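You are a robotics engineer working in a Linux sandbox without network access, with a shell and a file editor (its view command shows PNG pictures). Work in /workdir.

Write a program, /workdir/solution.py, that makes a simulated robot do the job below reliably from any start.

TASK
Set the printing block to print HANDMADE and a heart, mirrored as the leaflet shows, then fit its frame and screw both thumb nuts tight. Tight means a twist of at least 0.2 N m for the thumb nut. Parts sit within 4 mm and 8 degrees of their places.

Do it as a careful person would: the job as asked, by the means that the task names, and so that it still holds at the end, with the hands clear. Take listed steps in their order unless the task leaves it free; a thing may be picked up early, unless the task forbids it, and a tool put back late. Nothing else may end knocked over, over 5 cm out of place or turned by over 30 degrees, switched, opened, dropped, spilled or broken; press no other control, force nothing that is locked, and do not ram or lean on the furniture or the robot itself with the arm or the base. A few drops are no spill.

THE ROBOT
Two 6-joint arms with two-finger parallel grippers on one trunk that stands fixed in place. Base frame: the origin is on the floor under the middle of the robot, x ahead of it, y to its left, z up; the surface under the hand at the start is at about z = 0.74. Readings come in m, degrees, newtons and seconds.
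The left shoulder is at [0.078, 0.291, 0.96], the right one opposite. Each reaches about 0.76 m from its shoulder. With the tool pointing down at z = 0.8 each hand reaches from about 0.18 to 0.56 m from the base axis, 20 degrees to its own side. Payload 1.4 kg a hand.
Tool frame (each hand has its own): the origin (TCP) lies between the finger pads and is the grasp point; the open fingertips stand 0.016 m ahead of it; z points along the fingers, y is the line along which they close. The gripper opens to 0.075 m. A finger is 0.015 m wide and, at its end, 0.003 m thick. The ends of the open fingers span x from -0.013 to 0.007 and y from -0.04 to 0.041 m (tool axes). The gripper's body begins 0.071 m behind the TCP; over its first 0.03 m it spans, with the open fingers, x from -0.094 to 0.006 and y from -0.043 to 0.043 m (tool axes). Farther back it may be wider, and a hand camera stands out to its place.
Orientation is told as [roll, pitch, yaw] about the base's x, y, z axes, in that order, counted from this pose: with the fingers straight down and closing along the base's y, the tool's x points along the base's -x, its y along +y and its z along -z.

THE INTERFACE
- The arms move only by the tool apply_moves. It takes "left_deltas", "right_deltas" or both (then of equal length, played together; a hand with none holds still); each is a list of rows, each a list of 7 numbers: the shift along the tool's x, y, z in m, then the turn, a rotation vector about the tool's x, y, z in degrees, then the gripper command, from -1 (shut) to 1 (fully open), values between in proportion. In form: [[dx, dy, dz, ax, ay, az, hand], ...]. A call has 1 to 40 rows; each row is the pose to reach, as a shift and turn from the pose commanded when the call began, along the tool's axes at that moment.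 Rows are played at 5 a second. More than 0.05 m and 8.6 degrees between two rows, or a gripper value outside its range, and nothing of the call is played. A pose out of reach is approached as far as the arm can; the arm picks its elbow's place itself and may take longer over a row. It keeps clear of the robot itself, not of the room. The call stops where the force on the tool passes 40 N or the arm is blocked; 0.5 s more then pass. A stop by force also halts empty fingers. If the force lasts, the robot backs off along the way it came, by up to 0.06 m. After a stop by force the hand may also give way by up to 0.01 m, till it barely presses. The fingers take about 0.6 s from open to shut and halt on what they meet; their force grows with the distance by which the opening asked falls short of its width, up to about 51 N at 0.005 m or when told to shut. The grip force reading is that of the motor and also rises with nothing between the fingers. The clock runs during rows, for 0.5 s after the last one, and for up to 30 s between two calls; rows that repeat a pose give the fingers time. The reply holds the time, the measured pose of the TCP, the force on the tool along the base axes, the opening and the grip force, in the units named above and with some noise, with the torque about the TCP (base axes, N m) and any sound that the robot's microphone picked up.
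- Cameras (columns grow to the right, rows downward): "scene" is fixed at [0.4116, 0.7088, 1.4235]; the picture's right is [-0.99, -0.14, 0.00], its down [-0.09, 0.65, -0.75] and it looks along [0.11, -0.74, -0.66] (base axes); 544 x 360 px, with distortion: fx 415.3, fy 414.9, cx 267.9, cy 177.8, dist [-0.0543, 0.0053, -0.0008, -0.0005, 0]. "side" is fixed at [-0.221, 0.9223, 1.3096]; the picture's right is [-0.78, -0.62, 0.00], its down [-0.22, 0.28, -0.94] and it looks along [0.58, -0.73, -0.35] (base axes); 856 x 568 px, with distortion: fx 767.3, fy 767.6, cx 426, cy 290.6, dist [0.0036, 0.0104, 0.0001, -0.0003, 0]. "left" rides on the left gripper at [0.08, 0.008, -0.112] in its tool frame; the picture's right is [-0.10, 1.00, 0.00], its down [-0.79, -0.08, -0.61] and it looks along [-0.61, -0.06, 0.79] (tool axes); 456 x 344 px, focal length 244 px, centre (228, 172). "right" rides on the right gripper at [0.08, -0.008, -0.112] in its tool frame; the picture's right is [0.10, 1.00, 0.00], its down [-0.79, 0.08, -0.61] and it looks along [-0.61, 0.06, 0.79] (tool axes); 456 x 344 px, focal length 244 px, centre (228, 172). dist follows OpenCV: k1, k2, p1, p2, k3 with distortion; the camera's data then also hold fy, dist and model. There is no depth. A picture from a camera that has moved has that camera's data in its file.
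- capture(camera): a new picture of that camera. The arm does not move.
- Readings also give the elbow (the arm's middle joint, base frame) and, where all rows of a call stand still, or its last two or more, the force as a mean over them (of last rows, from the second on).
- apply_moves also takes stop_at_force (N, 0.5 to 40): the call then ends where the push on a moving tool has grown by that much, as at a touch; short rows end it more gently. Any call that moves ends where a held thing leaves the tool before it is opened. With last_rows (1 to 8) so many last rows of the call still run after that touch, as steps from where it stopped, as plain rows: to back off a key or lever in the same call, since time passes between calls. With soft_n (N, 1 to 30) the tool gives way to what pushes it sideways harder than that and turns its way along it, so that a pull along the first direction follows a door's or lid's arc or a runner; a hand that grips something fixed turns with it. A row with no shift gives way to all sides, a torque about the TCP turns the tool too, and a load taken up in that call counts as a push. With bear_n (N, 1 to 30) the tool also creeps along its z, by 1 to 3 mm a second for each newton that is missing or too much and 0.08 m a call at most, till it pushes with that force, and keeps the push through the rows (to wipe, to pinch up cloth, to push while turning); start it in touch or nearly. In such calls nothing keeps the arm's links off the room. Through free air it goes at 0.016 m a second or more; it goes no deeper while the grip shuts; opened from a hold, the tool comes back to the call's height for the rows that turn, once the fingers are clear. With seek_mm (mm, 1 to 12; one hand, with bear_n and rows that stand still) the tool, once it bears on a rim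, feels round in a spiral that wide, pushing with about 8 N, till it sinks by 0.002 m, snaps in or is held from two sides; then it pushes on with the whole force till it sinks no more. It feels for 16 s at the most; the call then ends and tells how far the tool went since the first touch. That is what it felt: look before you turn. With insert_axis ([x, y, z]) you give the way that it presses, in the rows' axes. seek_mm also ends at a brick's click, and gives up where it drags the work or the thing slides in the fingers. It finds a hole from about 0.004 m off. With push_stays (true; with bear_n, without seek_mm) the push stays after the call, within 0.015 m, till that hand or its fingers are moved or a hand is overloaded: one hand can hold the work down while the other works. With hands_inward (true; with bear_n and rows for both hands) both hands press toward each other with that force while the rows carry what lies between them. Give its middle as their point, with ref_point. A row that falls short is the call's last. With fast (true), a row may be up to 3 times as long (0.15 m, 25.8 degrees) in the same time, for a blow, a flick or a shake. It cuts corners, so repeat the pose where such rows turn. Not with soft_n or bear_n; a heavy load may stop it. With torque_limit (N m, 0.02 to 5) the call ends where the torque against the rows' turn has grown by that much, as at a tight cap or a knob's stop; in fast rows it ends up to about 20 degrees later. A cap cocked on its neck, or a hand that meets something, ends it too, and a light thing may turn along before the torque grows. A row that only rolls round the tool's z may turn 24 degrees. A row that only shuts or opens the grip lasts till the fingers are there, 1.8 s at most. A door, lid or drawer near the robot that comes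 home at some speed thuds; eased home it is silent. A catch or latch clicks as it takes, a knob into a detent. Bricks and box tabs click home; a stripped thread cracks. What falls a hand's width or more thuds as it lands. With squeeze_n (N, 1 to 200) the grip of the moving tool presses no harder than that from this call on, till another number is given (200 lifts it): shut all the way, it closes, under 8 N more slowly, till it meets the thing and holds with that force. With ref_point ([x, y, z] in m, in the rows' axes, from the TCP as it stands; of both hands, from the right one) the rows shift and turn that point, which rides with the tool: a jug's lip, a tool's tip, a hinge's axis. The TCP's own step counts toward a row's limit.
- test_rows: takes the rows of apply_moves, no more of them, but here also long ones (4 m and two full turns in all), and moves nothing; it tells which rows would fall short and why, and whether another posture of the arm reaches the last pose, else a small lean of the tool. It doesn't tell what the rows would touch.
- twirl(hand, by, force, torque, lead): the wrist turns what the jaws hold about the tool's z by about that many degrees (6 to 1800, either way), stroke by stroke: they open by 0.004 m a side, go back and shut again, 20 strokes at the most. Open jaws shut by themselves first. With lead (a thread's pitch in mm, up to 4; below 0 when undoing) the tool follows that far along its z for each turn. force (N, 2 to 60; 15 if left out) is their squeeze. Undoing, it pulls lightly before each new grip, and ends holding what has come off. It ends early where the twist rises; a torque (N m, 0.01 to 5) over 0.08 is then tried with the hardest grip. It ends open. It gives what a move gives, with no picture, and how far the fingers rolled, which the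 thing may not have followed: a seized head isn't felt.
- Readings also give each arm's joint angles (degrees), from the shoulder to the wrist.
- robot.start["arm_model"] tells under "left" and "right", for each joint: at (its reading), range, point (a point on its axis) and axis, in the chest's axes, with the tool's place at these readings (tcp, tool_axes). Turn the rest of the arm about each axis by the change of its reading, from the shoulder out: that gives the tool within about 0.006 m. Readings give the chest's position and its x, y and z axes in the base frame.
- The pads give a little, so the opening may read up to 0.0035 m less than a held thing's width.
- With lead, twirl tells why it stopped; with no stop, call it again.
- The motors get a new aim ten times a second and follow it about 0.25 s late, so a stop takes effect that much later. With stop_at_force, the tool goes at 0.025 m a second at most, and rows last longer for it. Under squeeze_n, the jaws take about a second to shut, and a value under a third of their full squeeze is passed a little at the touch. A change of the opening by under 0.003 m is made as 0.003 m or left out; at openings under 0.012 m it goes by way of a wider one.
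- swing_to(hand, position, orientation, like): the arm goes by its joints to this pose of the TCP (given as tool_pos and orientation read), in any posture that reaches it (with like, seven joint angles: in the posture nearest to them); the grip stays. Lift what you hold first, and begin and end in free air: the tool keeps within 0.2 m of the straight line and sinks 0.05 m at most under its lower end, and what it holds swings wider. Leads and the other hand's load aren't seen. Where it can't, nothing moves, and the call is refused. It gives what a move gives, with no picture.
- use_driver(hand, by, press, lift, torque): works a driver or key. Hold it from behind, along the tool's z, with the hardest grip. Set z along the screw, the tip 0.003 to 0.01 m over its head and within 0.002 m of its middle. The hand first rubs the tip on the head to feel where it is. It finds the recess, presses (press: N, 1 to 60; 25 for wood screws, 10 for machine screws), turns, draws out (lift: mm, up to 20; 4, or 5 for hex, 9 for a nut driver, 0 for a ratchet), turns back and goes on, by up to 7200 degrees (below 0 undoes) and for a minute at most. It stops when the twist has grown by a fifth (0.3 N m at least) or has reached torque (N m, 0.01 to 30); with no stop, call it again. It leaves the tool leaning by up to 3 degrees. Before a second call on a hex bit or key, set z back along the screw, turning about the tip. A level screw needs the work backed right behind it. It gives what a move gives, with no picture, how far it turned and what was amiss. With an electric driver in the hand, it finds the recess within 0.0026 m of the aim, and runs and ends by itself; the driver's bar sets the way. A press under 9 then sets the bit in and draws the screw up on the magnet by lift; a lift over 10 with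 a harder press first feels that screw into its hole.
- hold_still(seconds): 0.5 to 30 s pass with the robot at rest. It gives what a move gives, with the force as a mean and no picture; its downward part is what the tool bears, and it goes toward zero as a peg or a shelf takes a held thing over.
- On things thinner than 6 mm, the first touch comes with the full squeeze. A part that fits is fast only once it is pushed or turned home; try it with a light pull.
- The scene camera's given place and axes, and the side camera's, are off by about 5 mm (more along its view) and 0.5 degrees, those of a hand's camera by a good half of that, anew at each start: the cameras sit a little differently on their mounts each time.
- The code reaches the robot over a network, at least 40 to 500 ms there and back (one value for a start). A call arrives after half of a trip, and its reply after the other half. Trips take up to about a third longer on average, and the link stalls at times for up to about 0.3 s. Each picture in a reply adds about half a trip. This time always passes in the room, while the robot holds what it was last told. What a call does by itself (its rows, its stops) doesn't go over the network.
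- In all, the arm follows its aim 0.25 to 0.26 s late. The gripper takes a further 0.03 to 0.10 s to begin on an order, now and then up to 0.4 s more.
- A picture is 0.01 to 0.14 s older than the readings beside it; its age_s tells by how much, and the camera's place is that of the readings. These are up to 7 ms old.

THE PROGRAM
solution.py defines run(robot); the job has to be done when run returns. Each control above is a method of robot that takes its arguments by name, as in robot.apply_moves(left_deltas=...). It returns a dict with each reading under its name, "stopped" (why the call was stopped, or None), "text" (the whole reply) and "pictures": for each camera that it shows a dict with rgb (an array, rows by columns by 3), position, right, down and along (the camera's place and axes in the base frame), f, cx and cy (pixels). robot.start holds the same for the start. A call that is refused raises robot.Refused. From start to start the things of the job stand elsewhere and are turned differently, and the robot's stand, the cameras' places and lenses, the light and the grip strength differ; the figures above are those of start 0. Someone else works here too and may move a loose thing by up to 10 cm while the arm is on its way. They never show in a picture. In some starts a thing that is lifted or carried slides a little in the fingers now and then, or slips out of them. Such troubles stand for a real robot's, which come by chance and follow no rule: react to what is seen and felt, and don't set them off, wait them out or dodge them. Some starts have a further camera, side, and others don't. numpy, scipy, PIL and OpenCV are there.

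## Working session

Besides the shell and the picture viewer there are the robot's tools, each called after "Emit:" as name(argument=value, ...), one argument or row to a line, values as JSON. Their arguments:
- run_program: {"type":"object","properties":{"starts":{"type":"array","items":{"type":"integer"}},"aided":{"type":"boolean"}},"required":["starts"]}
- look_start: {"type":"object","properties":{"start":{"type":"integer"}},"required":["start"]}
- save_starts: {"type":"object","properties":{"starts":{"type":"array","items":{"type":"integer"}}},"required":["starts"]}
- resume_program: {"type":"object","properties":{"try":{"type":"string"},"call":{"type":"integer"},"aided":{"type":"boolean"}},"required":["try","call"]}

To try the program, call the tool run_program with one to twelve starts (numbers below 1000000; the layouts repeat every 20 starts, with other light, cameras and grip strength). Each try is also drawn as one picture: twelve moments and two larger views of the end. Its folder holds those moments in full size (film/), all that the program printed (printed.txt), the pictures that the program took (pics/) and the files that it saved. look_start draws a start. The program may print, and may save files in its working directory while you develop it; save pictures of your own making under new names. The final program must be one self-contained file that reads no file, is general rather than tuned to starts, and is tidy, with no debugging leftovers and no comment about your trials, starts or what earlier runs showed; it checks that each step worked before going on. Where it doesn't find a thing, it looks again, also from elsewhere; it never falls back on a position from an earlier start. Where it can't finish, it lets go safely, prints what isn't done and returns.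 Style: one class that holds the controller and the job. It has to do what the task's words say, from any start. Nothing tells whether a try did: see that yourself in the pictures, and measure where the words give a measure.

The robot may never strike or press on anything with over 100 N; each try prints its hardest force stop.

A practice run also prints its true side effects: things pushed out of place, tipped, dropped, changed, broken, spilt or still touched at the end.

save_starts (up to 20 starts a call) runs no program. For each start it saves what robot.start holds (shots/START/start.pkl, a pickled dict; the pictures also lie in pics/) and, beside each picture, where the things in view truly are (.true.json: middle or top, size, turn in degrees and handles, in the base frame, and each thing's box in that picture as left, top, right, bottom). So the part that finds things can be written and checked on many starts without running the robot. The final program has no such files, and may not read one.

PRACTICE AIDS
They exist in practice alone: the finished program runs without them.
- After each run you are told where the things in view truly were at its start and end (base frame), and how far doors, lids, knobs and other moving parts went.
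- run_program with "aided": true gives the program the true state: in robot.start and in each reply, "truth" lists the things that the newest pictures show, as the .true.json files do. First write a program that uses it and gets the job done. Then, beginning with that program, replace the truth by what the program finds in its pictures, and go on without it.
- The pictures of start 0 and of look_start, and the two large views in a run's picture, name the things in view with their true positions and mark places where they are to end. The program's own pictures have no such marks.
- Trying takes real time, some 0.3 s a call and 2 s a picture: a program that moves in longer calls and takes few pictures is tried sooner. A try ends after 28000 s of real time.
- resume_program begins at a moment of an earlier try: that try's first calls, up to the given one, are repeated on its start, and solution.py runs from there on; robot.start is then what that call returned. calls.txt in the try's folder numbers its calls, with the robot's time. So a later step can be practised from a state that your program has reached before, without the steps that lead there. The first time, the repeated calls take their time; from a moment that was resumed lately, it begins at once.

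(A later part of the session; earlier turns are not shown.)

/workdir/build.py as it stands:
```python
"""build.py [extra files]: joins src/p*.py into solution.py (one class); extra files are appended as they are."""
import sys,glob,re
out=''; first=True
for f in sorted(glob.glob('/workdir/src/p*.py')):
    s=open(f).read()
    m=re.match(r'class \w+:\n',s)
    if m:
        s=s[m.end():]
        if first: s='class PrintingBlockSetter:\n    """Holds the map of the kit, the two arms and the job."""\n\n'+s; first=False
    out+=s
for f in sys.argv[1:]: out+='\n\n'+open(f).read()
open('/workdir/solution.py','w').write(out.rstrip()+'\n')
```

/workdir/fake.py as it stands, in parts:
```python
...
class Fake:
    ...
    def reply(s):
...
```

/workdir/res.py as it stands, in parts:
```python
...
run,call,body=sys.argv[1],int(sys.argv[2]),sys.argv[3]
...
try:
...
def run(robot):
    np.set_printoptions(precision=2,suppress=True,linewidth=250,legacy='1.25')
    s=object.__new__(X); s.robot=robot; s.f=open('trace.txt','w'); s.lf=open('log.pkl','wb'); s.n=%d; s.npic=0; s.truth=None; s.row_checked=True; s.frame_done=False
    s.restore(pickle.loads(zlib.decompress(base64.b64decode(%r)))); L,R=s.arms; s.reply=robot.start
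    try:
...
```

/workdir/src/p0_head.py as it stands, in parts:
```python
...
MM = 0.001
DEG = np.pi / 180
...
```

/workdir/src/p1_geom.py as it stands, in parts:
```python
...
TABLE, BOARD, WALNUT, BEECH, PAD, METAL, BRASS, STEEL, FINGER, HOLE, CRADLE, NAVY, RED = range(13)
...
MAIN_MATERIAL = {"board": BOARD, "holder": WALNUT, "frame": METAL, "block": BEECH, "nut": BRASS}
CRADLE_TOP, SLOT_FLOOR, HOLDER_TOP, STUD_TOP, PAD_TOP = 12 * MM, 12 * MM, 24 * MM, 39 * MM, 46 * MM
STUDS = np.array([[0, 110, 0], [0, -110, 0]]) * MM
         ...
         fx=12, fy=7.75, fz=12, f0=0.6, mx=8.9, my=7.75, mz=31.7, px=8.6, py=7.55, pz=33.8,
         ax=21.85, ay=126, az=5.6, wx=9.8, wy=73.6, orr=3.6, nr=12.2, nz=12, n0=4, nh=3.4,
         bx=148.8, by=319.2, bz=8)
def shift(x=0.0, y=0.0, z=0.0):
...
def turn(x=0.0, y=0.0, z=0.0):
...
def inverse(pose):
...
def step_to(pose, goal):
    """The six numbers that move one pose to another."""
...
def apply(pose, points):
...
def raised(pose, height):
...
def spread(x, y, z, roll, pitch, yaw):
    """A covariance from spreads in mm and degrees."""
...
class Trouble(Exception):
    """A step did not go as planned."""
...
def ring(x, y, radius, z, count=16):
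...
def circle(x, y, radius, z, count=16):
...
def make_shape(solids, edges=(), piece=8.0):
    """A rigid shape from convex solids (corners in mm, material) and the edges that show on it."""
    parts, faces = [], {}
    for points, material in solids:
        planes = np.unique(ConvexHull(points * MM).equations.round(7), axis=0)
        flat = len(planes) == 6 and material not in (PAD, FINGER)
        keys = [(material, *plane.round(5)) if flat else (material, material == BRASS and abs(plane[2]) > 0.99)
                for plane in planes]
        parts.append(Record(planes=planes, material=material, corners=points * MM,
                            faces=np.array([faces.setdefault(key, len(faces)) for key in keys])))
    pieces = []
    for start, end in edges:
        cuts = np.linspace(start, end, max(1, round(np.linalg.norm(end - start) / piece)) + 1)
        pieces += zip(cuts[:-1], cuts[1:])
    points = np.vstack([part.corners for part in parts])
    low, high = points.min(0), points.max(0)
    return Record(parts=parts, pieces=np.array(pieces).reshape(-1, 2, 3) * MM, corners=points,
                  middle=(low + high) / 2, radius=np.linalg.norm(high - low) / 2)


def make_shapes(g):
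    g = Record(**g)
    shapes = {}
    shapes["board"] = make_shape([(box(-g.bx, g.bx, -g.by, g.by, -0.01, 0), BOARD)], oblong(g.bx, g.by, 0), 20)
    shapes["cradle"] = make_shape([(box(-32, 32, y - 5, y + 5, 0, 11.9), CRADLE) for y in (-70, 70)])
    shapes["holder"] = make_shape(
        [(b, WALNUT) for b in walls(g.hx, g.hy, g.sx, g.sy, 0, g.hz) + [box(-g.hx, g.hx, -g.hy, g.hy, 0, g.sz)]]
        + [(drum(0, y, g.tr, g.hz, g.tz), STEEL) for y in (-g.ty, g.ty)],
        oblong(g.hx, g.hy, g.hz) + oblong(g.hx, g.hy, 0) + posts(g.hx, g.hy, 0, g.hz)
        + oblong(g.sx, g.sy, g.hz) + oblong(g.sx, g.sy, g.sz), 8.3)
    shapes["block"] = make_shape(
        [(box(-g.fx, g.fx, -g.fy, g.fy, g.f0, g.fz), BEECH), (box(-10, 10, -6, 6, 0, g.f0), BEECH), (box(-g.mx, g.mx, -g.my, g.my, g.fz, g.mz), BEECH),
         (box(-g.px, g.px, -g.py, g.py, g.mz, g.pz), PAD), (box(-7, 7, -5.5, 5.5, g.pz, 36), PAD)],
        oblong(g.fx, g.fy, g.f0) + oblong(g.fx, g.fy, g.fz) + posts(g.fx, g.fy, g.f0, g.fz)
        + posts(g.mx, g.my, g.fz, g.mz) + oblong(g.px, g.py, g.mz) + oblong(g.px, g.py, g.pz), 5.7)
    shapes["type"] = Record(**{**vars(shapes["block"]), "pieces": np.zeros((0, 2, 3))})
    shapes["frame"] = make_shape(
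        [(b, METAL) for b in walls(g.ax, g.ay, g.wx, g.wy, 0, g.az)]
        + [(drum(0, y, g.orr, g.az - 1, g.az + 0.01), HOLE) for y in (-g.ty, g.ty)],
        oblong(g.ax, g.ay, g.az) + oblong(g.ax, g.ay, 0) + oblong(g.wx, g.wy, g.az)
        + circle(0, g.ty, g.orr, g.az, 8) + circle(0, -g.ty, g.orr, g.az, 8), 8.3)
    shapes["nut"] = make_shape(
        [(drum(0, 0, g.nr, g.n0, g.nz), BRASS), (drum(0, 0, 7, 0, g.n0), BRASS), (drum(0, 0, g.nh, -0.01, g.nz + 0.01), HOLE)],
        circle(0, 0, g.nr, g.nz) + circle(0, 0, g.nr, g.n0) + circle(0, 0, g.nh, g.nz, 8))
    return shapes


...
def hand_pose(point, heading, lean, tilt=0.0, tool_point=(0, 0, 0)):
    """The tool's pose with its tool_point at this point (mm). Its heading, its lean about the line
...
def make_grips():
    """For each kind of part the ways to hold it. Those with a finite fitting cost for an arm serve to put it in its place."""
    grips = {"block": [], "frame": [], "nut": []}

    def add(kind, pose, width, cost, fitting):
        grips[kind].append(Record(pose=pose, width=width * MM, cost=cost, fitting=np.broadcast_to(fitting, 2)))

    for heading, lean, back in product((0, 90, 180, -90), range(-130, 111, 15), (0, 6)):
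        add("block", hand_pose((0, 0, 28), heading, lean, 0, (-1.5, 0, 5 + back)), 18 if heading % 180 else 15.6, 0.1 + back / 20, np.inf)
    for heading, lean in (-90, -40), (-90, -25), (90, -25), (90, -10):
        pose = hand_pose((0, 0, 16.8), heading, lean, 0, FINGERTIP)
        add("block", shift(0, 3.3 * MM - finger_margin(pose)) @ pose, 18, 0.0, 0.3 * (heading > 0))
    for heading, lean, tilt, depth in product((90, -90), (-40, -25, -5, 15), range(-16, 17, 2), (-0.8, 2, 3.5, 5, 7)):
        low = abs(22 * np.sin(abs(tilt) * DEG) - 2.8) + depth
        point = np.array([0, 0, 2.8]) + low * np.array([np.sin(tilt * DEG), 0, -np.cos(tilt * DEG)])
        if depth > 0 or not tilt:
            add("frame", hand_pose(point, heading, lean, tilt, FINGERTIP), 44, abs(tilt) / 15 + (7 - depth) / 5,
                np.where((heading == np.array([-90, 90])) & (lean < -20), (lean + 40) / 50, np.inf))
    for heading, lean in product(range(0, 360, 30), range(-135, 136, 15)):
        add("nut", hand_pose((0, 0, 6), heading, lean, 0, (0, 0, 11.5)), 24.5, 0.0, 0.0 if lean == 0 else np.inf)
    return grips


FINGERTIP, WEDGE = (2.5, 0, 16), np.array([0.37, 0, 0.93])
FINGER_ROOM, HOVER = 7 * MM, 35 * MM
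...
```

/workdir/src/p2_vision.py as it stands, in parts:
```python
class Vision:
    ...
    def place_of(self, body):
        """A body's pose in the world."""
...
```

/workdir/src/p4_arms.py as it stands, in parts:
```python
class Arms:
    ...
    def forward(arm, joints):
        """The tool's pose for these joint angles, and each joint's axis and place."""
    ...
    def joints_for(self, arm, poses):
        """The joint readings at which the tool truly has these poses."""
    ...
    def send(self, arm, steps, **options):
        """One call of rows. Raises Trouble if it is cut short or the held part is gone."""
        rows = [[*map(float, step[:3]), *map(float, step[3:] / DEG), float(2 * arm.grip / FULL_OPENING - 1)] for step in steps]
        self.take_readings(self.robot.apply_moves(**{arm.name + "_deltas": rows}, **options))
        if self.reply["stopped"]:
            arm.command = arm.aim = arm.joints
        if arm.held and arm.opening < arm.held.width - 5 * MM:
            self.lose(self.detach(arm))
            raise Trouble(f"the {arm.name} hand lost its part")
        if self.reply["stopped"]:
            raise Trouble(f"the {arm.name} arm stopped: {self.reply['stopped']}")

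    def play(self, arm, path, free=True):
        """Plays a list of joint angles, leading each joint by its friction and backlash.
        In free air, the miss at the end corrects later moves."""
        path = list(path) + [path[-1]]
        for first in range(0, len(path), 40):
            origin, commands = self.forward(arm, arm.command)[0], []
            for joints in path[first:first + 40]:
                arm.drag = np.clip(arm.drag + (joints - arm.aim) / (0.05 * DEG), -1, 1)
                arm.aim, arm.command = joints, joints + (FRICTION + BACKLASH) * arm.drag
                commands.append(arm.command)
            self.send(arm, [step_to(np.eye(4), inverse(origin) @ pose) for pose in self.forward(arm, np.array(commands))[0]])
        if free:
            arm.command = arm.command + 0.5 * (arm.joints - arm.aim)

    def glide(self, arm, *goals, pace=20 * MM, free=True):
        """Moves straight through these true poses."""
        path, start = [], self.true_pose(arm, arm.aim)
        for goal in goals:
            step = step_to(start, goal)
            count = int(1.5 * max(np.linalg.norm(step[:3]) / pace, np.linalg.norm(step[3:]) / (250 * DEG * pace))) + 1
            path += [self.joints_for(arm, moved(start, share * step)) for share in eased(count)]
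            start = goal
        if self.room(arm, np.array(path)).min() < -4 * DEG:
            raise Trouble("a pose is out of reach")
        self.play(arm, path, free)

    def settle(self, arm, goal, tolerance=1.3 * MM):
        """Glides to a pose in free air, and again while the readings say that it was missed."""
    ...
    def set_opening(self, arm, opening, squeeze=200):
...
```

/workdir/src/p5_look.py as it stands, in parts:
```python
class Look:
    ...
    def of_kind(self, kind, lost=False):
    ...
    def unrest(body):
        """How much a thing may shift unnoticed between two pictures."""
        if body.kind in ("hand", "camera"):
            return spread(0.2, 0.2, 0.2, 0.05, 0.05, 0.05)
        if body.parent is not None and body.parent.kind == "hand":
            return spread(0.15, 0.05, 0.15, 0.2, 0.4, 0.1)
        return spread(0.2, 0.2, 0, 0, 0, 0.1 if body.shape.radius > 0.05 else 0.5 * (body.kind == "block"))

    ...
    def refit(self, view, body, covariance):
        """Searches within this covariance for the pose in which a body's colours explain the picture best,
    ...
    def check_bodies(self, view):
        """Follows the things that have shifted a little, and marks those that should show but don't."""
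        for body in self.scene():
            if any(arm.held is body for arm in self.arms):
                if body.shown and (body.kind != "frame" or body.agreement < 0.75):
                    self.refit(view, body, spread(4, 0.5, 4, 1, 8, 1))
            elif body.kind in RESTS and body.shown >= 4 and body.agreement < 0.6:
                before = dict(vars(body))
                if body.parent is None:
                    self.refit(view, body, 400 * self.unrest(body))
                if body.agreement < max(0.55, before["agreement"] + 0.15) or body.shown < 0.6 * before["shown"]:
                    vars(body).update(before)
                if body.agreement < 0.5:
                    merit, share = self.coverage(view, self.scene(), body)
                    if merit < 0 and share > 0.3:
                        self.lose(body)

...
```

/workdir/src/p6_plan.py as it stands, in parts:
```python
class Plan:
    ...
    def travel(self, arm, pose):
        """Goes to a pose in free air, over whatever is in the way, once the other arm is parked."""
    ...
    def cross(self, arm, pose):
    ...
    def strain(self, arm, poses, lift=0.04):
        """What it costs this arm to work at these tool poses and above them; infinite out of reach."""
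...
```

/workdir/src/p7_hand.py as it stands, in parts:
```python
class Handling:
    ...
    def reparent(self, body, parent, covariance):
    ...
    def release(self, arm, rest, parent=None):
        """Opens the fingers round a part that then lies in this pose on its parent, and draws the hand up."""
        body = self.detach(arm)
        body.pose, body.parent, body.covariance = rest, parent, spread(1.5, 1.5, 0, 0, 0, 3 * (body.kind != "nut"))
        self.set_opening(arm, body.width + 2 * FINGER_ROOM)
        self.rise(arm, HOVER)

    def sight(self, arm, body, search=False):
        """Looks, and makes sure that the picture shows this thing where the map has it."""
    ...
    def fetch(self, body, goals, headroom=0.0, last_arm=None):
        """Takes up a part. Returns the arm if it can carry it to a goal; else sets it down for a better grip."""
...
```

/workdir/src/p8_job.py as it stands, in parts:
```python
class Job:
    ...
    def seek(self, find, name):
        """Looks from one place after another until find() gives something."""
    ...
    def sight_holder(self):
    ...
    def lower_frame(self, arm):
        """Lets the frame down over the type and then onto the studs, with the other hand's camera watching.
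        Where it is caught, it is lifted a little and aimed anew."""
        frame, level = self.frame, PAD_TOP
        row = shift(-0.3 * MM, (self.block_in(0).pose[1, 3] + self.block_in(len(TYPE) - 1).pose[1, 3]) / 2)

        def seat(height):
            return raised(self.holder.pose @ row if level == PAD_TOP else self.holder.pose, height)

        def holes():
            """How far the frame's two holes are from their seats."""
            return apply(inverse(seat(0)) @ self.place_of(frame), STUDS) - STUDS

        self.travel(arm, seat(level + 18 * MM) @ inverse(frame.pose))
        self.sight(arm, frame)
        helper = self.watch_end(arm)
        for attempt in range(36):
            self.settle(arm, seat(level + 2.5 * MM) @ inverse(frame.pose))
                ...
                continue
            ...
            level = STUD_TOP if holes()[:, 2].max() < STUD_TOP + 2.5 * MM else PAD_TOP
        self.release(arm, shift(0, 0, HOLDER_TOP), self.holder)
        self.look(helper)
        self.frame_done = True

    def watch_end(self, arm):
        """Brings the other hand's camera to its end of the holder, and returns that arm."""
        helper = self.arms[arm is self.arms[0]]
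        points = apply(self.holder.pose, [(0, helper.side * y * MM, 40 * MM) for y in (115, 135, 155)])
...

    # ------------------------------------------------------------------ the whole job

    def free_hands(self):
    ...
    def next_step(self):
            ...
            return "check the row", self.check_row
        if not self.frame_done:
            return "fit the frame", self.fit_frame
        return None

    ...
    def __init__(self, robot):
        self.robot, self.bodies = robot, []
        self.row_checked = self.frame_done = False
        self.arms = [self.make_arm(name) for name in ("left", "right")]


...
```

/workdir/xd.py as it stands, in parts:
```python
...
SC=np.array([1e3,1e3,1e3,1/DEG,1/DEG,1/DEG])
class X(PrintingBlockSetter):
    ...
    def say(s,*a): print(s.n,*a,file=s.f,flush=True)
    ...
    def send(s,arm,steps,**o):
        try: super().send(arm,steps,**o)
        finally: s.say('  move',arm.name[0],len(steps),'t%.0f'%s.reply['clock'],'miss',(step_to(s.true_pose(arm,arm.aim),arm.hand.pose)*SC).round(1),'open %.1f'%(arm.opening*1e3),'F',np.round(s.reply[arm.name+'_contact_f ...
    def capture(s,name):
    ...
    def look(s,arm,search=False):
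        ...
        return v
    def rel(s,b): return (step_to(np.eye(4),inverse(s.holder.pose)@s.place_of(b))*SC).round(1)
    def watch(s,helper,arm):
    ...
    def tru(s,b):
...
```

View /workdir/tmp/o.png

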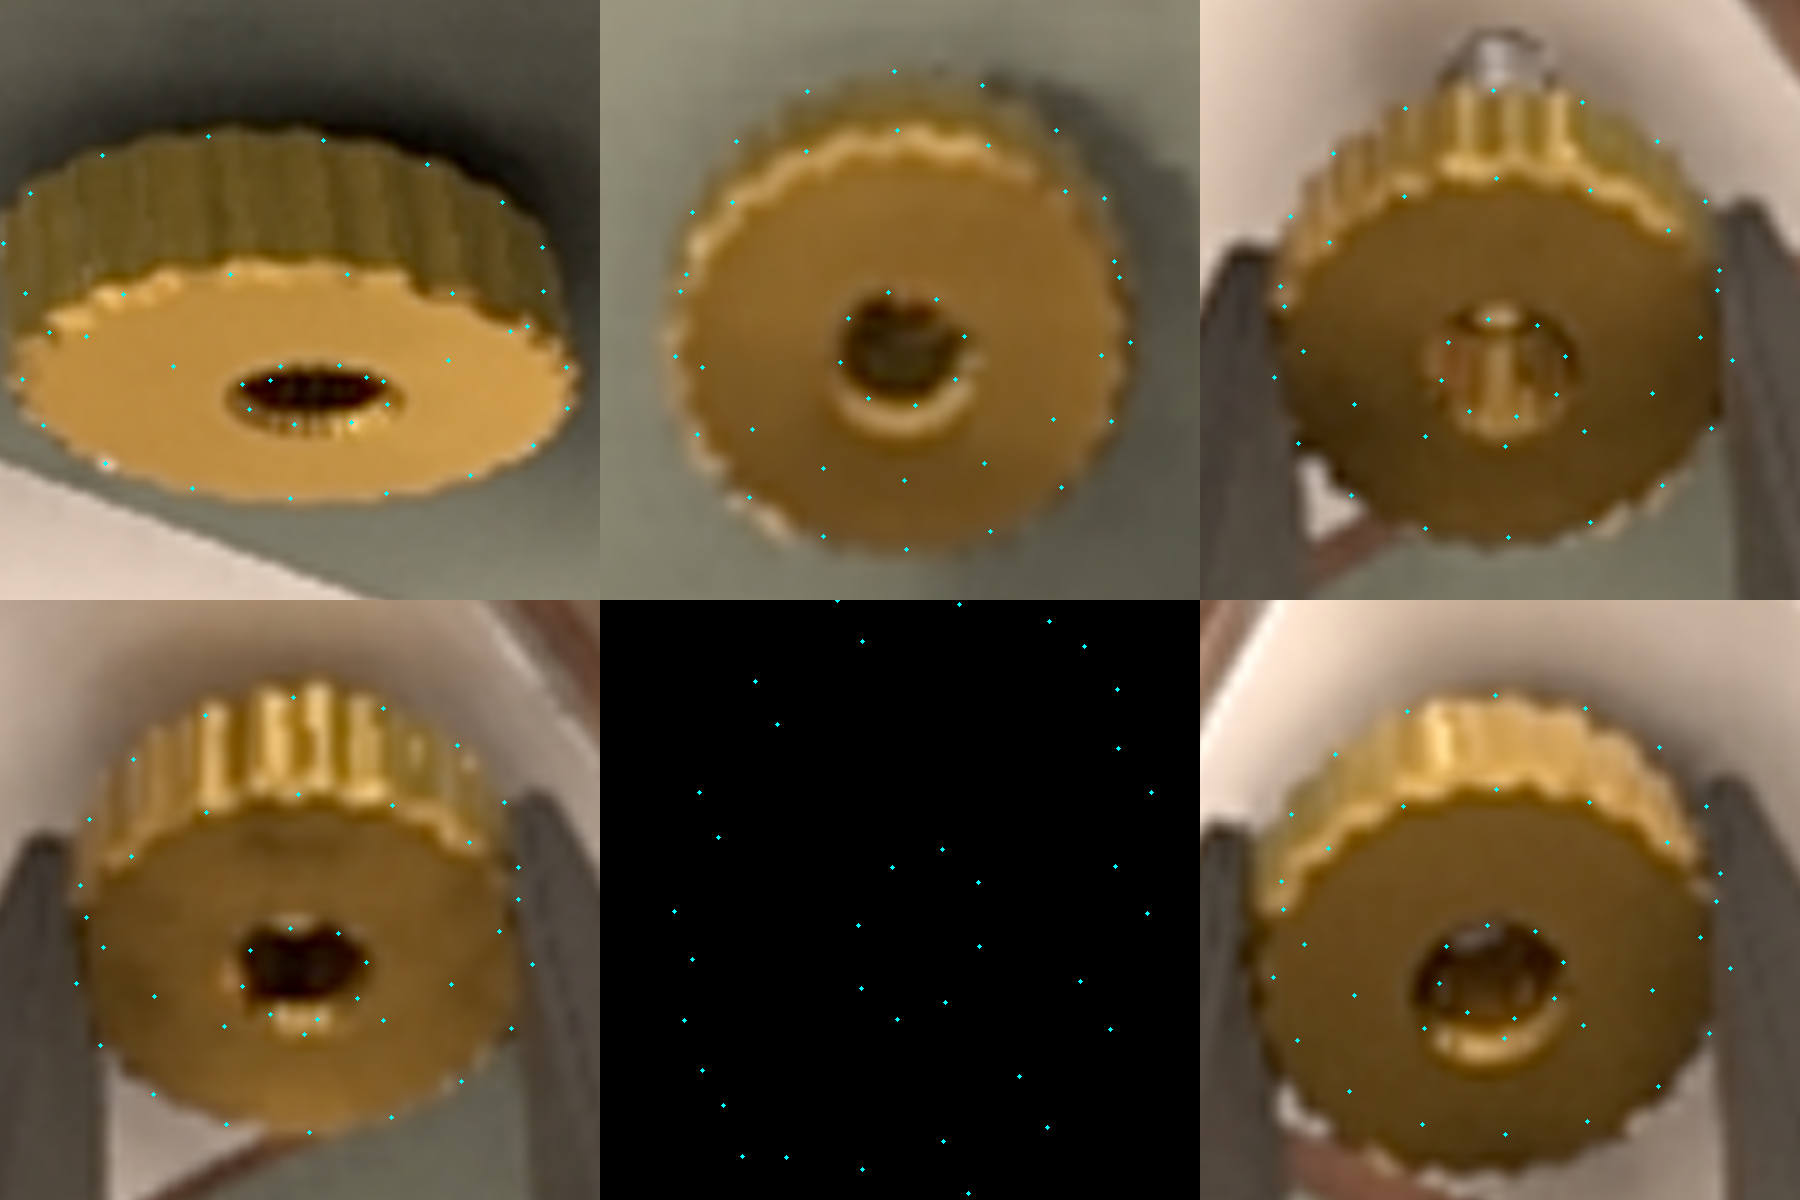

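```bash
cd /workdir && python3 - <<'E'
p='src/p1_geom.py'; s=open(p).read()
s=s.replace('''        keys = [(material, *plane.round(5)) if flat else (material, material == BRASS and abs(plane[2]) > 0.99)
                for plane in planes]''','''        keys = [(material, *plane.round(5)) if flat else material for plane in planes]''')
s=s.replace('circle(0, 0, g.nr, g.nz) + circle(0, 0, g.nr, g.n0) + circle(0, 0, g.nh, g.nz, 8))','circle(0, 0, g.nr, g.nz) + circle(0, 0, g.nr, g.n0))')
s=s.replace('nr=12.2, nz=12','nr=12.35, nz=11.8')
s=s.replace('24.5, 0.0, 0.0 if lean == 0 else np.inf)','24.5, 0.0, 0.0 if lean in (0, -15, -30) else np.inf)')
open(p,'w').write(s)
p='src/p5_look.py'; s=open(p).read()
s=s.replace('self.refit(view, body, spread(4, 0.5, 4, 1, 8, 1))','self.refit(view, body, spread(2.5, 0.5, 1.5, 0.5, 0.5, 0) if body.kind == "nut" else spread(4, 0.5, 4, 1, 8, 1))')
open(p,'w').write(s)
E
cat > b3.py <<'E'
arm=L
def stud(h,yaw): return s.holder.pose@shift(0,110*MM*arm.side,h)@turn(0,0,yaw)
nut=max(s.of_kind('nut'),key=lambda b:b.pose[1,3]*arm.side)
yaws=np.arange(0,360,15)*DEG
assert s.fetch(nut,[stud(STUD_TOP,y) for y in yaws[::2]],10*MM,arm)
J=s.joints_for(arm,np.array([stud(STUD_TOP,y)@inverse(nut.pose) for y in yaws]))
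yaw=yaws[np.argmin(np.abs(J[:,5]))]
def tool(h,x=0,y=0): return shift(x*MM,y*MM)@stud(STUD_TOP+h*MM,yaw)@inverse(nut.pose)
def show(t): s.say('NUT',t,s.rel(nut),nut.shown,round(nut.agreement,2),s.tru(nut))
s.travel(arm,tool(12)); s.sight(arm,nut); show('high')
for x,y in (0,0),(2,0),(0,2),(-2,0),(0,-2),(3,0),(0,3),(-3,0),(0,-3),(1.5,1.5),(-1.5,-1.5):
    s.settle(arm,tool(3,x,y),1*MM); s.sight(arm,nut); show(f'hover {x} {y}')
    s.glide(arm,tool(-5,x,y),pace=3*MM,free=False); s.sight(arm,nut); show('down')
    s.glide(arm,tool(4,x,y),pace=3*MM,free=False)
E
python3 res.py 017_start1 292 b3.py
```

```text
(no output)
```

Emit:
resume_program(
  try="017_start1",
  call=292,
  aided=true,
)

```text
start 1: the program ran to its end; ended at 711 s after 73 calls; force stops 0; side effects: type nut0 is still touched; picture: runs/019_start1/film.png
truly, at the start (base frame, m): type holder middle [0.492, 0.023, 0.768], turned -90.0 degrees; letter h block middle [0.572, -0.161, 0.766], turned -84.0 degrees; letter a block middle [0.501, 0.268, 0.766], turned -88.0 degrees; letter n block middle [0.571, 0.209, 0.766], turned -93.0 degrees; letter d block middle [0.431, 0.208, 0.766], turned -86.0 degrees; letter m block middle [0.502, -0.162, 0.766], turned -94.0 degrees; letter a block middle [0.502, -0.222, 0.766], turned -87.0 degrees; letter d block middle [0.572, -0.221, 0.766], turned 87.0 degrees; letter e block middle [0.432, -0.162, 0.766], turned 93.0 degrees; heart block middle [0.501, 0.208, 0.766], turned 90.0 degrees; locking frame middle [0.627, 0.024, 0.763], turned -90.0 degrees; thumb nut middle [0.418, 0.067, 0.754], turned -90.0 degrees; thumb nut middle [0.419, -0.021, 0.754], turned -90.0 degrees; letter k block middle [0.432, -0.222,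 0.766], turned -90.0 degrees; letter t block middle [0.431, 0.268, 0.766], turned -96.0 degrees; letter l block middle [0.571, 0.269, 0.766], turned -85.0 degrees
truly, at the end (base frame, m): type holder middle [0.489, 0.022, 0.768], turned -89.0 degrees; letter h block middle [0.49, -0.04, 0.778], turned -89.0 degrees; letter a block middle [0.489, -0.024, 0.778], turned -89.0 degrees; letter n block middle [0.489, -0.008, 0.778], turned -89.0 degrees; letter d block middle [0.489, 0.007, 0.778], turned -89.0 degrees; letter m block middle [0.489, 0.023, 0.778], turned -89.0 degrees; letter a block middle [0.489, 0.039, 0.778], turned -89.0 degrees; letter d block middle [0.488, 0.055, 0.778], turned -89.0 degrees; letter e block middle [0.488, 0.071, 0.778], turned -89.0 degrees; heart block middle [0.488, 0.086, 0.778], turned -89.0 degrees; locking frame middle [0.489, 0.023, 0.775], turned -89.0 degrees; thumb nut middle [0.487, 0.129, 0.796], turned -104.0 degrees; thumb nut middle [0.408, -0.027, 0.754], turned -65.0 degrees; printing project board middle [0.537, 0.023, 0.751], turned -90.0 degrees; letter t block middle [0.431, 0.268, 0.766], turned -96.0 degrees; letter l block middle [0.571, 0.268, 0.766], turned -85.0 degrees
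```

```bash
cd /workdir && grep -v '^[0-9]* look' runs/019_start1/trace.txt | cut -c1-150 | grep -E 'NUT|PLAN|move l [4-9]'
```

```text
292 PLAN nut None left psi -20 slant 15 tilt -0 cost 0.00 None 0.3s
296   move l 6 t626 miss [-0.5  0.1 -0.8  0.  -0.  -0. ] open 38.0 F [-0.  0.  2.]  
298   move l 6 t630 miss [ 1.1  0.5 -0.1  0.1  0.   0.2] open 23.8 F [ 1. -0. -3.]  
299   move l 9 t632 miss [ 1.5  0.2 -0.3 -0.3  0.1 -0. ] open 23.8 F [-7.  2.  1.]  
300 NUT high [  1.8 110.7  51.4  -0.2   0.    0.2] 8 1.0 ('true', array([  2.17, 110.  ,  57.  ]), 0, -100.0)
305 NUT hover 0 0 [  0.1 110.4  40.7  -0.3  -0.1  -0.1] 8 1.0 ('true', array([  1.12, 110.  ,  46.  ]), 0, -100.0)
306   move l 5 t640 miss [-1.4  0.8  1.7  0.1 -0.4 -0.2] open 23.8 F [0. 1. 3.]  
307 NUT down [ -0.  110.3  36.2   0.2  -0.1  -0.6] 8 0.75 ('true', array([ -0.56, 110.  ,  42.  ]), 0, -104.0)
308   move l 6 t642 miss [-0.7  1.2  0.6  0.2 -0.2  0. ] open 23.8 F [ 2. -0. -4.]  
312 NUT hover 2 0 [  2.8 110.3  42.2   0.   -0.3  -0.1] 8 1.0 ('true', array([  3.58, 109.98,  48.  ]), 0, -103.0)
313   move l 6 t648 miss [ 2.3  0.   3.7 -0.1 -0.5  0.1] open 23.8 F [-7.  2.  8.]  
314 NUT down [  5.6 108.8  38.1  -0.   -0.5  -0. ] 8 1.0 ('true', array([  5.66, 108.97,  44.  ]), 2, -104.0)
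315   move l 6 t651 miss [ 2.  -0.3  1.  -0.  -0.4  0.1] open 23.8 F [ 7. -2. -2.]  
317 NUT hover 0 2 [  0.4 112.   40.8   0.2   0.3   0.2] 7 1.0 ('true', array([ -0.34, 113.  ,  47.  ]), 3, -103.0)
318   move l 5 t655 miss [-0.5  0.6  3.  -0.1 -0.  -0. ] open 23.8 F [-2.  1.  7.]  
319 NUT down [ -0.2 112.3  38.3  -0.1  -0.1  -0. ] 7 1.0 ('true', array([ -0.31, 113.  ,  45.  ]), 2, -104.0)
320   move l 5 t657 miss [ 0.1  0.3  1.2 -0.3  0.   0. ] open 23.8 F [-1. -1. -2.]  
322 NUT hover -2 0 [ -3.1 110.4  41.9  -0.1  -0.1   0.1] 7 1.0 ('true', array([ -3.4 , 111.02,  48.  ]), 2, -104.0)
323   move l 5 t660 miss [ 1.3  0.   1.2  0.1 -0.1  0.2] open 23.8 F [-0.  1.  6.]  
324 NUT down [  0.  110.   36.1   0.1  -0.1  -0. ] 8 1.0 ('true', array([ -0.24, 110.  ,  42.  ]), 0, -103.0)
325   move l 6 t663 miss [-0.8 -0.9 -0.3  0.2  0.1 -0. ] open 23.8 F [ 0.  0. -4.]  
330 NUT hover 0 -2 [  2.4 108.   41.9   0.2   0.3  -0.7] 10 1.0 ('true', array([  1.45, 107.99,  48.  ]), 0, -103.0)
331   move l 5 t670 miss [-0.6  1.1  1.6  0.1  0.3 -0.3] open 23.8 F [ 4. -3.  9.]  
332 NUT down [ -0.1 110.2  36.1   0.    0.3  -0.2] 8 1.0 ('true', array([ -1.5 , 109.03,  42.  ]), 0, -104.0)
333   move l 6 t672 miss [ 0.2 -0.2  0.9 -0.2 -0.2  0.1] open 23.8 F [ 2.  1. -3.]  
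335 NUT hover 3 0 [  2.9 111.5  41.5  -0.5   0.2  -0. ] 8 1.0 ('true', array([  2.63, 110.97,  47.  ]), 0, -104.0)
336   move l 5 t676 miss [ 0.5  0.   3.6 -0.3  0.  -0.1] open 23.8 F [ 3.  1. 12.]  
337 NUT down [  4.3 110.5  38.7  -0.4  -0.   -0.1] 8 0.88 ('true', array([  3.65, 110.96,  44.  ]), 2, -104.0)
338   move l 6 t679 miss [-0.9 -0.4 -1.  -0.  -0.1  0.1] open 23.8 F [ 1. -0. -4.]  
340 NUT hover 0 3 [ -0.  112.3  39.6  -0.1   0.2  -0.2] 7 1.0 ('true', array([ -1.21, 113.03,  46.  ]), 2, -104.0)
341   move l 5 t682 miss [ 0.4 -0.1  3.4 -0.3 -0.  -0.2] open 23.8 F [-6.  2.  9.]  
342 NUT down [  0.9 112.7  38.6  -0.4  -0.1  -0.1] 7 1.0 ('true', array([ -0.18, 113.02,  45.  ]), 2, -104.0)
343   move l 5 t684 miss [ 0.   0.1 -0.4 -0.2  0.3 -0.2] open 23.8 F [ 1. -1. -4.]  
345 NUT hover -3 0 [ -3.4 109.7  41.   -0.1   0.1  -0.1] 7 0.86 ('true', array([ -4.22, 110.08,  47.  ]), 2, -104.0)
346   move l 5 t688 miss [-0.4 -0.5  3.2 -0.1 -0.2 -0. ] open 23.8 F [-6.  2. 10.]  
347 NUT down [ -3.3 109.9  39.1  -0.3  -0.4  -0.1] 8 0.88 ('true', array([ -4.15, 110.09,  45.  ]), 1, -104.0)
348   move l 5 t690 miss [ 0.7 -0.5  1.4  0.2 -0.3 -0.1] open 23.8 F [-2.  1. -2.]  
351 NUT hover 0 -3 [  0.4 107.3  40.2   0.3   0.3  -0. ] 7 1.0 ('true', array([ -0.13, 108.02,  46.  ]), 2, -104.0)
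352   move l 5 t695 miss [-0.3  0.2  3.5  0.5 -0.  -0. ] open 23.8 F [-0.  0.  8.]  
353 NUT down [  0.4 107.2  38.5   0.4  -0.1  -0. ] 9 0.67 ('true', array([ -0.14, 108.02,  45.  ]), 2, -104.0)
354   move l 6 t698 miss [-0.7  0.7  0.2  0.4 -0.1  0.1] open 23.8 F [ 0.  0. -4.]  
356 NUT hover 1.5 1.5 [  0.  111.6  41.4  -0.1   0.2   0.1] 7 1.0 ('true', array([ -0.1 , 112.02,  48.  ]), 2, -104.0)
357   move l 5 t701 miss [-1.3 -1.2  1.2 -0.4  0.1 -0. ] open 23.8 F [-6.  2.  5.]  
358 NUT down [  0.1 109.9  35.6  -0.6   0.   -0. ] 9 0.78 ('true', array([ -0.14, 110.02,  42.  ]), 0, -104.0)
359   move l 6 t704 miss [ 0.2  0.3 -0.1  0.1 -0.4 -0. ] open 23.8 F [ 3. -1. -3.]  
362 NUT hover -1.5 -1.5 [ -2.9 108.5  42.4   0.   -0.1   0.2] 7 1.0 ('true', array([ -3.28, 108.07,  48.  ]), 1, -104.0)
363   move l 6 t709 miss [-1.6 -0.1  3.8  0.2  0.4  0.2] open 23.8 F [-8.  2. 11.]  
364 NUT down [ -3.3 108.1  39.5   0.2   0.2   0.1] 7 1.0 ('true', array([ -3.27, 108.07,  45.  ]), 1, -104.0)
365   move l 5 t711 miss [ 1.  -1.9  1.  -0.4 -0.   0.1] open 23.8 F [ 1. -2. -3.]  
```

```bash
cd /workdir && python3 - <<'E'
p='src/p8_job.py'; s=open(p).read()
s=s.replace('''        self.release(arm, shift(0, 0, HOLDER_TOP), self.holder)
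        self.look(helper)
        self.frame_done = True
''','''        self.release(arm, shift(0, 0, HOLDER_TOP), self.holder)
        self.refit(self.look(helper), frame, spread(0.5, 0.5, 6, 2, 1, 0.3))
        if frame.agreement < 0.5 or apply(frame.pose, STUDS)[:, 2].max() > HOLDER_TOP + 3 * MM:
            self.reparent(frame, None, spread(2, 2, 2, 1, 1, 1))
            raise Trouble("the frame does not lie flat on the holder")
        frame.pose, frame.covariance = shift(0, 0, HOLDER_TOP), spread(0.4, 0.4, 0, 0, 0, 0.2)
''')
s=s.replace('''    # ------------------------------------------------------------------ the whole job
''','''    # ------------------------------------------------------------------ the thumb nuts

    def stud(self, arm, height):
        """The place at this height on the stud at this arm's end of the holder."""
        return self.holder.pose @ shift(0, arm.side * STUDS[0, 1], height)

    def nut_on(self, arm):
        return next((nut for nut in self.of_kind("nut") if nut.parent is self.holder and nut.pose[1, 3] * arm.side > 0), None)

    def loose_nut(self, arm):
        return max((nut for nut in self.of_kind("nut") if nut.parent is None), key=lambda nut: nut.pose[1, 3] * arm.side, default=None)

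    def start_nut(self, arm):
        """Sets a nut on this arm's stud, aiming anew until the stud's tip has entered it."""
        nut = self.seek(lambda: self.loose_nut(arm), "thumb nut")
        turns = np.array([turn(0, 0, yaw * DEG) for yaw in range(0, 360, 30)])
        if not self.fetch(nut, list(self.stud(arm, STUD_TOP) @ turns), 10 * MM, arm):
            return
        heading = turns[np.argmin(self.strain(arm, self.stud(arm, STUD_TOP) @ turns @ inverse(nut.pose)))]

        def tool(height):
            return self.stud(arm, STUD_TOP + height * MM) @ heading @ inverse(nut.pose)

        self.travel(arm, tool(14))
        self.sight(arm, nut)
        for attempt in range(8):
            self.sight_holder()
            aside = shift(*ring(0, 0, 1.5 * MM * (attempt > 2), 0, 5)[attempt % 5])
            self.settle(arm, aside @ tool(3))
            self.glide(arm, aside @ tool(-5), pace=3 * MM, free=False)
            self.sight(arm, nut)
            offset = step_to(self.stud(arm, STUD_TOP), self.place_of(nut))
            if offset[2] + 0.5 * np.linalg.norm(offset[:2]) < -0.8 * MM:
                return self.release(arm, shift(0, arm.side * STUDS[0, 1], STUD_TOP - 3 * MM), self.holder)
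        raise Trouble("the nut did not go onto its stud")

    def widest_stroke(self, arm):
        """The tool's first and last pose, seen from the stud, in the longest clockwise stroke that the arm has room for."""
        poses = np.array([[hand_pose((0, 0, 48), heading, lean) for heading in range(180, -180, -10)] for lean in (0, -10, -20)])
        strains = self.strain(arm, self.stud(arm, 0) @ poses)
        for count in range(17, 3, -1):
            costs = np.array([np.convolve(row, np.ones(count), "valid") for row in strains])
            if costs.min() < 0.3 * count:
                lean, first = np.unravel_index(np.argmin(costs), costs.shape)
                return poses[lean, first], poses[lean, first + count - 1]
        raise Trouble("the arm has no room to turn the nut")

    def hold_down(self, arm):
        """Presses the fingertips on the frame at this arm's end, so that the holder can't turn."""
        pose = hand_pose((0, 88 * arm.side, FRAME_TOP / MM), -90 * arm.side, -25, 0, FINGERTIP)
        arm.grip = 30 * MM
        self.cross(arm, self.holder.pose @ raised(pose, HOVER))
        self.look(arm)
        self.sight_holder()
        self.settle(arm, self.holder.pose @ raised(pose, 4 * MM))
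        self.glide(arm, self.holder.pose @ raised(pose, -7 * MM), pace=4 * MM, free=False)

    def tighten(self, arm):
        """Turns the nut down stroke by stroke, then twists it slowly with a firm grip."""
        nut, (first, last) = self.nut_on(arm), self.widest_stroke(arm)
        arm.grip = nut.width + 2 * FINGER_ROOM
        self.travel(arm, self.stud(arm, 20 * MM) @ first)
        self.sight(arm, nut)
        self.hold_down(self.arms[arm is self.arms[0]])
        snug = False
        for _ in range(self.STROKES):
            self.glide(arm, self.stud(arm, 0) @ first, pace=28 * MM)
            self.sight(arm, nut)
            self.sight_holder()
            self.settle(arm, self.stud(arm, 0) @ first)
            self.set_opening(arm, 0, 40 if snug else 20)
            if abs(arm.opening - nut.width) > 3 * MM:
                raise Trouble("the fingers did not close on the nut")
            self.glide(arm, self.stud(arm, 0) @ last, pace=(8 if snug else 28) * MM, free=False, torque_limit=0.35 if snug else 0.15)
            stopped = self.reply["stopped"]
            self.set_opening(arm, nut.width + 2 * FINGER_ROOM)
            if stopped and snug:
                break
            snug = bool(stopped)
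        self.look(arm)
        self.tight.append(nut)

    STROKES = 30

    # ------------------------------------------------------------------ the whole job
''')
s=s.replace('''        if not self.frame_done:
            return "fit the frame", self.fit_frame
''','''        if self.frame.lost or self.frame.parent is not self.holder:
            return "fit the frame", self.fit_frame
        for arm in self.arms:
            if not self.nut_on(arm):
                return f"set the {arm.name} thumb nut on its stud", lambda: self.start_nut(arm)
            if self.nut_on(arm) not in self.tight:
                return f"screw the {arm.name} thumb nut tight", lambda: self.tighten(arm)
''')
s=s.replace('self.row_checked = self.frame_done = False','self.row_checked, self.tight = False, []')
open(p,'w').write(s)
p='src/p1_geom.py'; s=open(p).read()
s=s.replace('CRADLE_TOP, SLOT_FLOOR, HOLDER_TOP, STUD_TOP, PAD_TOP = 12 * MM, 12 * MM, 24 * MM, 39 * MM, 46 * MM','CRADLE_TOP, SLOT_FLOOR, HOLDER_TOP, FRAME_TOP, STUD_TOP, PAD_TOP = np.array([12, 12, 24, 29.6, 39, 46]) * MM')
open(p,'w').write(s)
p='src/p4_arms.py'; s=open(p).read()
s=s.replace('''        if self.reply["stopped"]:
            raise Trouble''','''        if self.reply["stopped"] and "torque_limit" not in options:
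            raise Trouble''')
s=s.replace('def play(self, arm, path, free=True):','def play(self, arm, path, free=True, **options):')
s=s.replace('''for pose in self.forward(arm, np.array(commands))[0]])
''','''for pose in self.forward(arm, np.array(commands))[0]], **options)
            if self.reply["stopped"]:
                break
''')
s=s.replace('def glide(self, arm, *goals, pace=20 * MM, free=True):','def glide(self, arm, *goals, pace=20 * MM, free=True, **options):').replace('self.play(arm, path, free)','self.play(arm, path, free, **options)')
open(p,'w').write(s)
p='src/p5_look.py'; s=open(p).read()
s=s.replace('''        return spread(0.2, 0.2, 0, 0, 0, 0.1 if''','''        if body.parent is not None and body.kind == "nut":
            return spread(0, 0, 0.6, 0, 0, 0)
        return spread(0.2, 0.2, 0, 0, 0, 0.1 if''')
open(p,'w').write(s)
p='src/p7_hand.py'; s=open(p).read()
s=s.replace('''body.pose, body.parent, body.covariance = rest, parent, spread(1.5, 1.5, 0, 0, 0, 3 * (body.kind != "nut"))''','''body.pose, body.parent = rest, parent
        body.covariance = 25 * self.unrest(body)''')
open(p,'w').write(s)
p='xd.py'; s=open(p).read()
s=s.replace("'F',np.round(s.reply[arm.name+'_contact_force']),","'F',np.round(s.reply[arm.name+'_contact_force']),'Tz',s.reply[arm.name+'_ft_torque'][2],")
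s=s.replace("    def rel(s,b):","""    def sight(s,arm,body,search=False):
        try: super().sight(arm,body,search)
        finally:
            if body.kind=='nut': s.say('NUT',s.rel(body),body.shown,round(body.agreement,2),s.tru(body),'holder',(step_to(np.eye(4),s.holder.pose)*SC).round(1)[[0,1,5]])
    def rel(s,b):""")
open(p,'w').write(s)
p='res.py'; s=open(p).read()
s=s.replace("s.frame_done=False","s.tight=[]")
open(p,'w').write(s)
E
grep -n "25 \* self.unrest" src/*.py; echo "s.work()" > b4.py; python3 res.py 017_start1 292 b4.py
```

```text
src/p5_look.py:173:                body.covariance = body.covariance + 25 * self.unrest(body)
src/p7_hand.py:16:        body.covariance = 25 * self.unrest(body)
```

```bash
cd /workdir && sed -i 's/body.covariance = 25 \* self.unrest(body)$/body.covariance = 50 * self.unrest(body)/' src/p7_hand.py && python3 res.py 017_start1 292 b4.py
```

```text
(no output)
```

Emit:
resume_program(
  try="017_start1",
  call=292,
  aided=true,
)

```text
start 1: the program ran to its end; ended at 1260 s after 223 calls; force stops 0; side effects: none; picture: runs/020_start1/film.png
truly, at the start (base frame, m): type holder middle [0.492, 0.023, 0.768], turned -90.0 degrees; letter h block middle [0.572, -0.161, 0.766], turned -84.0 degrees; letter a block middle [0.501, 0.268, 0.766], turned -88.0 degrees; letter n block middle [0.571, 0.209, 0.766], turned -93.0 degrees; letter d block middle [0.431, 0.208, 0.766], turned -86.0 degrees; letter m block middle [0.502, -0.162, 0.766], turned -94.0 degrees; letter a block middle [0.502, -0.222, 0.766], turned -87.0 degrees; letter d block middle [0.572, -0.221, 0.766], turned 87.0 degrees; letter e block middle [0.432, -0.162, 0.766], turned 93.0 degrees; heart block middle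 [0.501, 0.208, 0.766], turned 90.0 degrees; locking frame middle [0.627, 0.024, 0.763], turned -90.0 degrees; thumb nut middle [0.418, 0.067, 0.754], turned -90.0 degrees; thumb nut middle [0.419, -0.021, 0.754], turned -90.0 degrees; letter k block middle [0.432, -0.222, 0.766], turned -90.0 degrees; letter t block middle [0.431, 0.268, 0.766], turned -96.0 degrees; letter l block middle [0.571, 0.269, 0.766], turned -85.0 degrees
truly, at the end (base frame, m): type holder middle [0.504, 0.026, 0.768], turned -96.0 degrees; letter h block middle [0.497, -0.038, 0.778], turned -96.0 degrees; letter a block middle [0.498, -0.022, 0.778], turned -96.0 degrees; letter n block middle [0.5, -0.006, 0.778], turned -96.0 degrees; letter d block middle [0.502, 0.01, 0.778], turned -96.0 degrees; letter m block middle [0.504, 0.026, 0.778], turned -96.0 degrees; letter a block middle [0.506, 0.042, 0.778], turned -96.0 degrees; letter d block middle [0.507, 0.058, 0.778], turned -96.0 degrees; letter e block middle [0.509, 0.073, 0.778], turned -96.0 degrees; heart block middle [0.511, 0.089, 0.778], turned -96.0 degrees; locking frame middle [0.504, 0.026, 0.775], turned -96.0 degrees; thumb nut middle [0.516, 0.135, 0.784], turned -119.0 degrees; thumb nut middle [0.491, -0.084, 0.79], turned -76.0 degrees; letter k block middle [0.433, -0.22, 0.766], turned -90.0 degrees; printing project board middle [0.537, 0.025, 0.751], turned -90.0 degrees; letter t block middle [0.432, 0.27, 0.766], turned -96.0 degrees
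Could not set the right thumb nut on its stud at this attempt: the nut is not seen where it should be.
Could not set the left thumb nut on its stud at this attempt: the thumb nut is not found.
Could not set the left thumb nut on its stud at this attempt: the thumb nut is not found.
Could not set the left thumb nut on its stud at this attempt: the thumb nut is not found.
Could not set the left thumb nut on its stud at this attempt: the thumb nut is not found.
```

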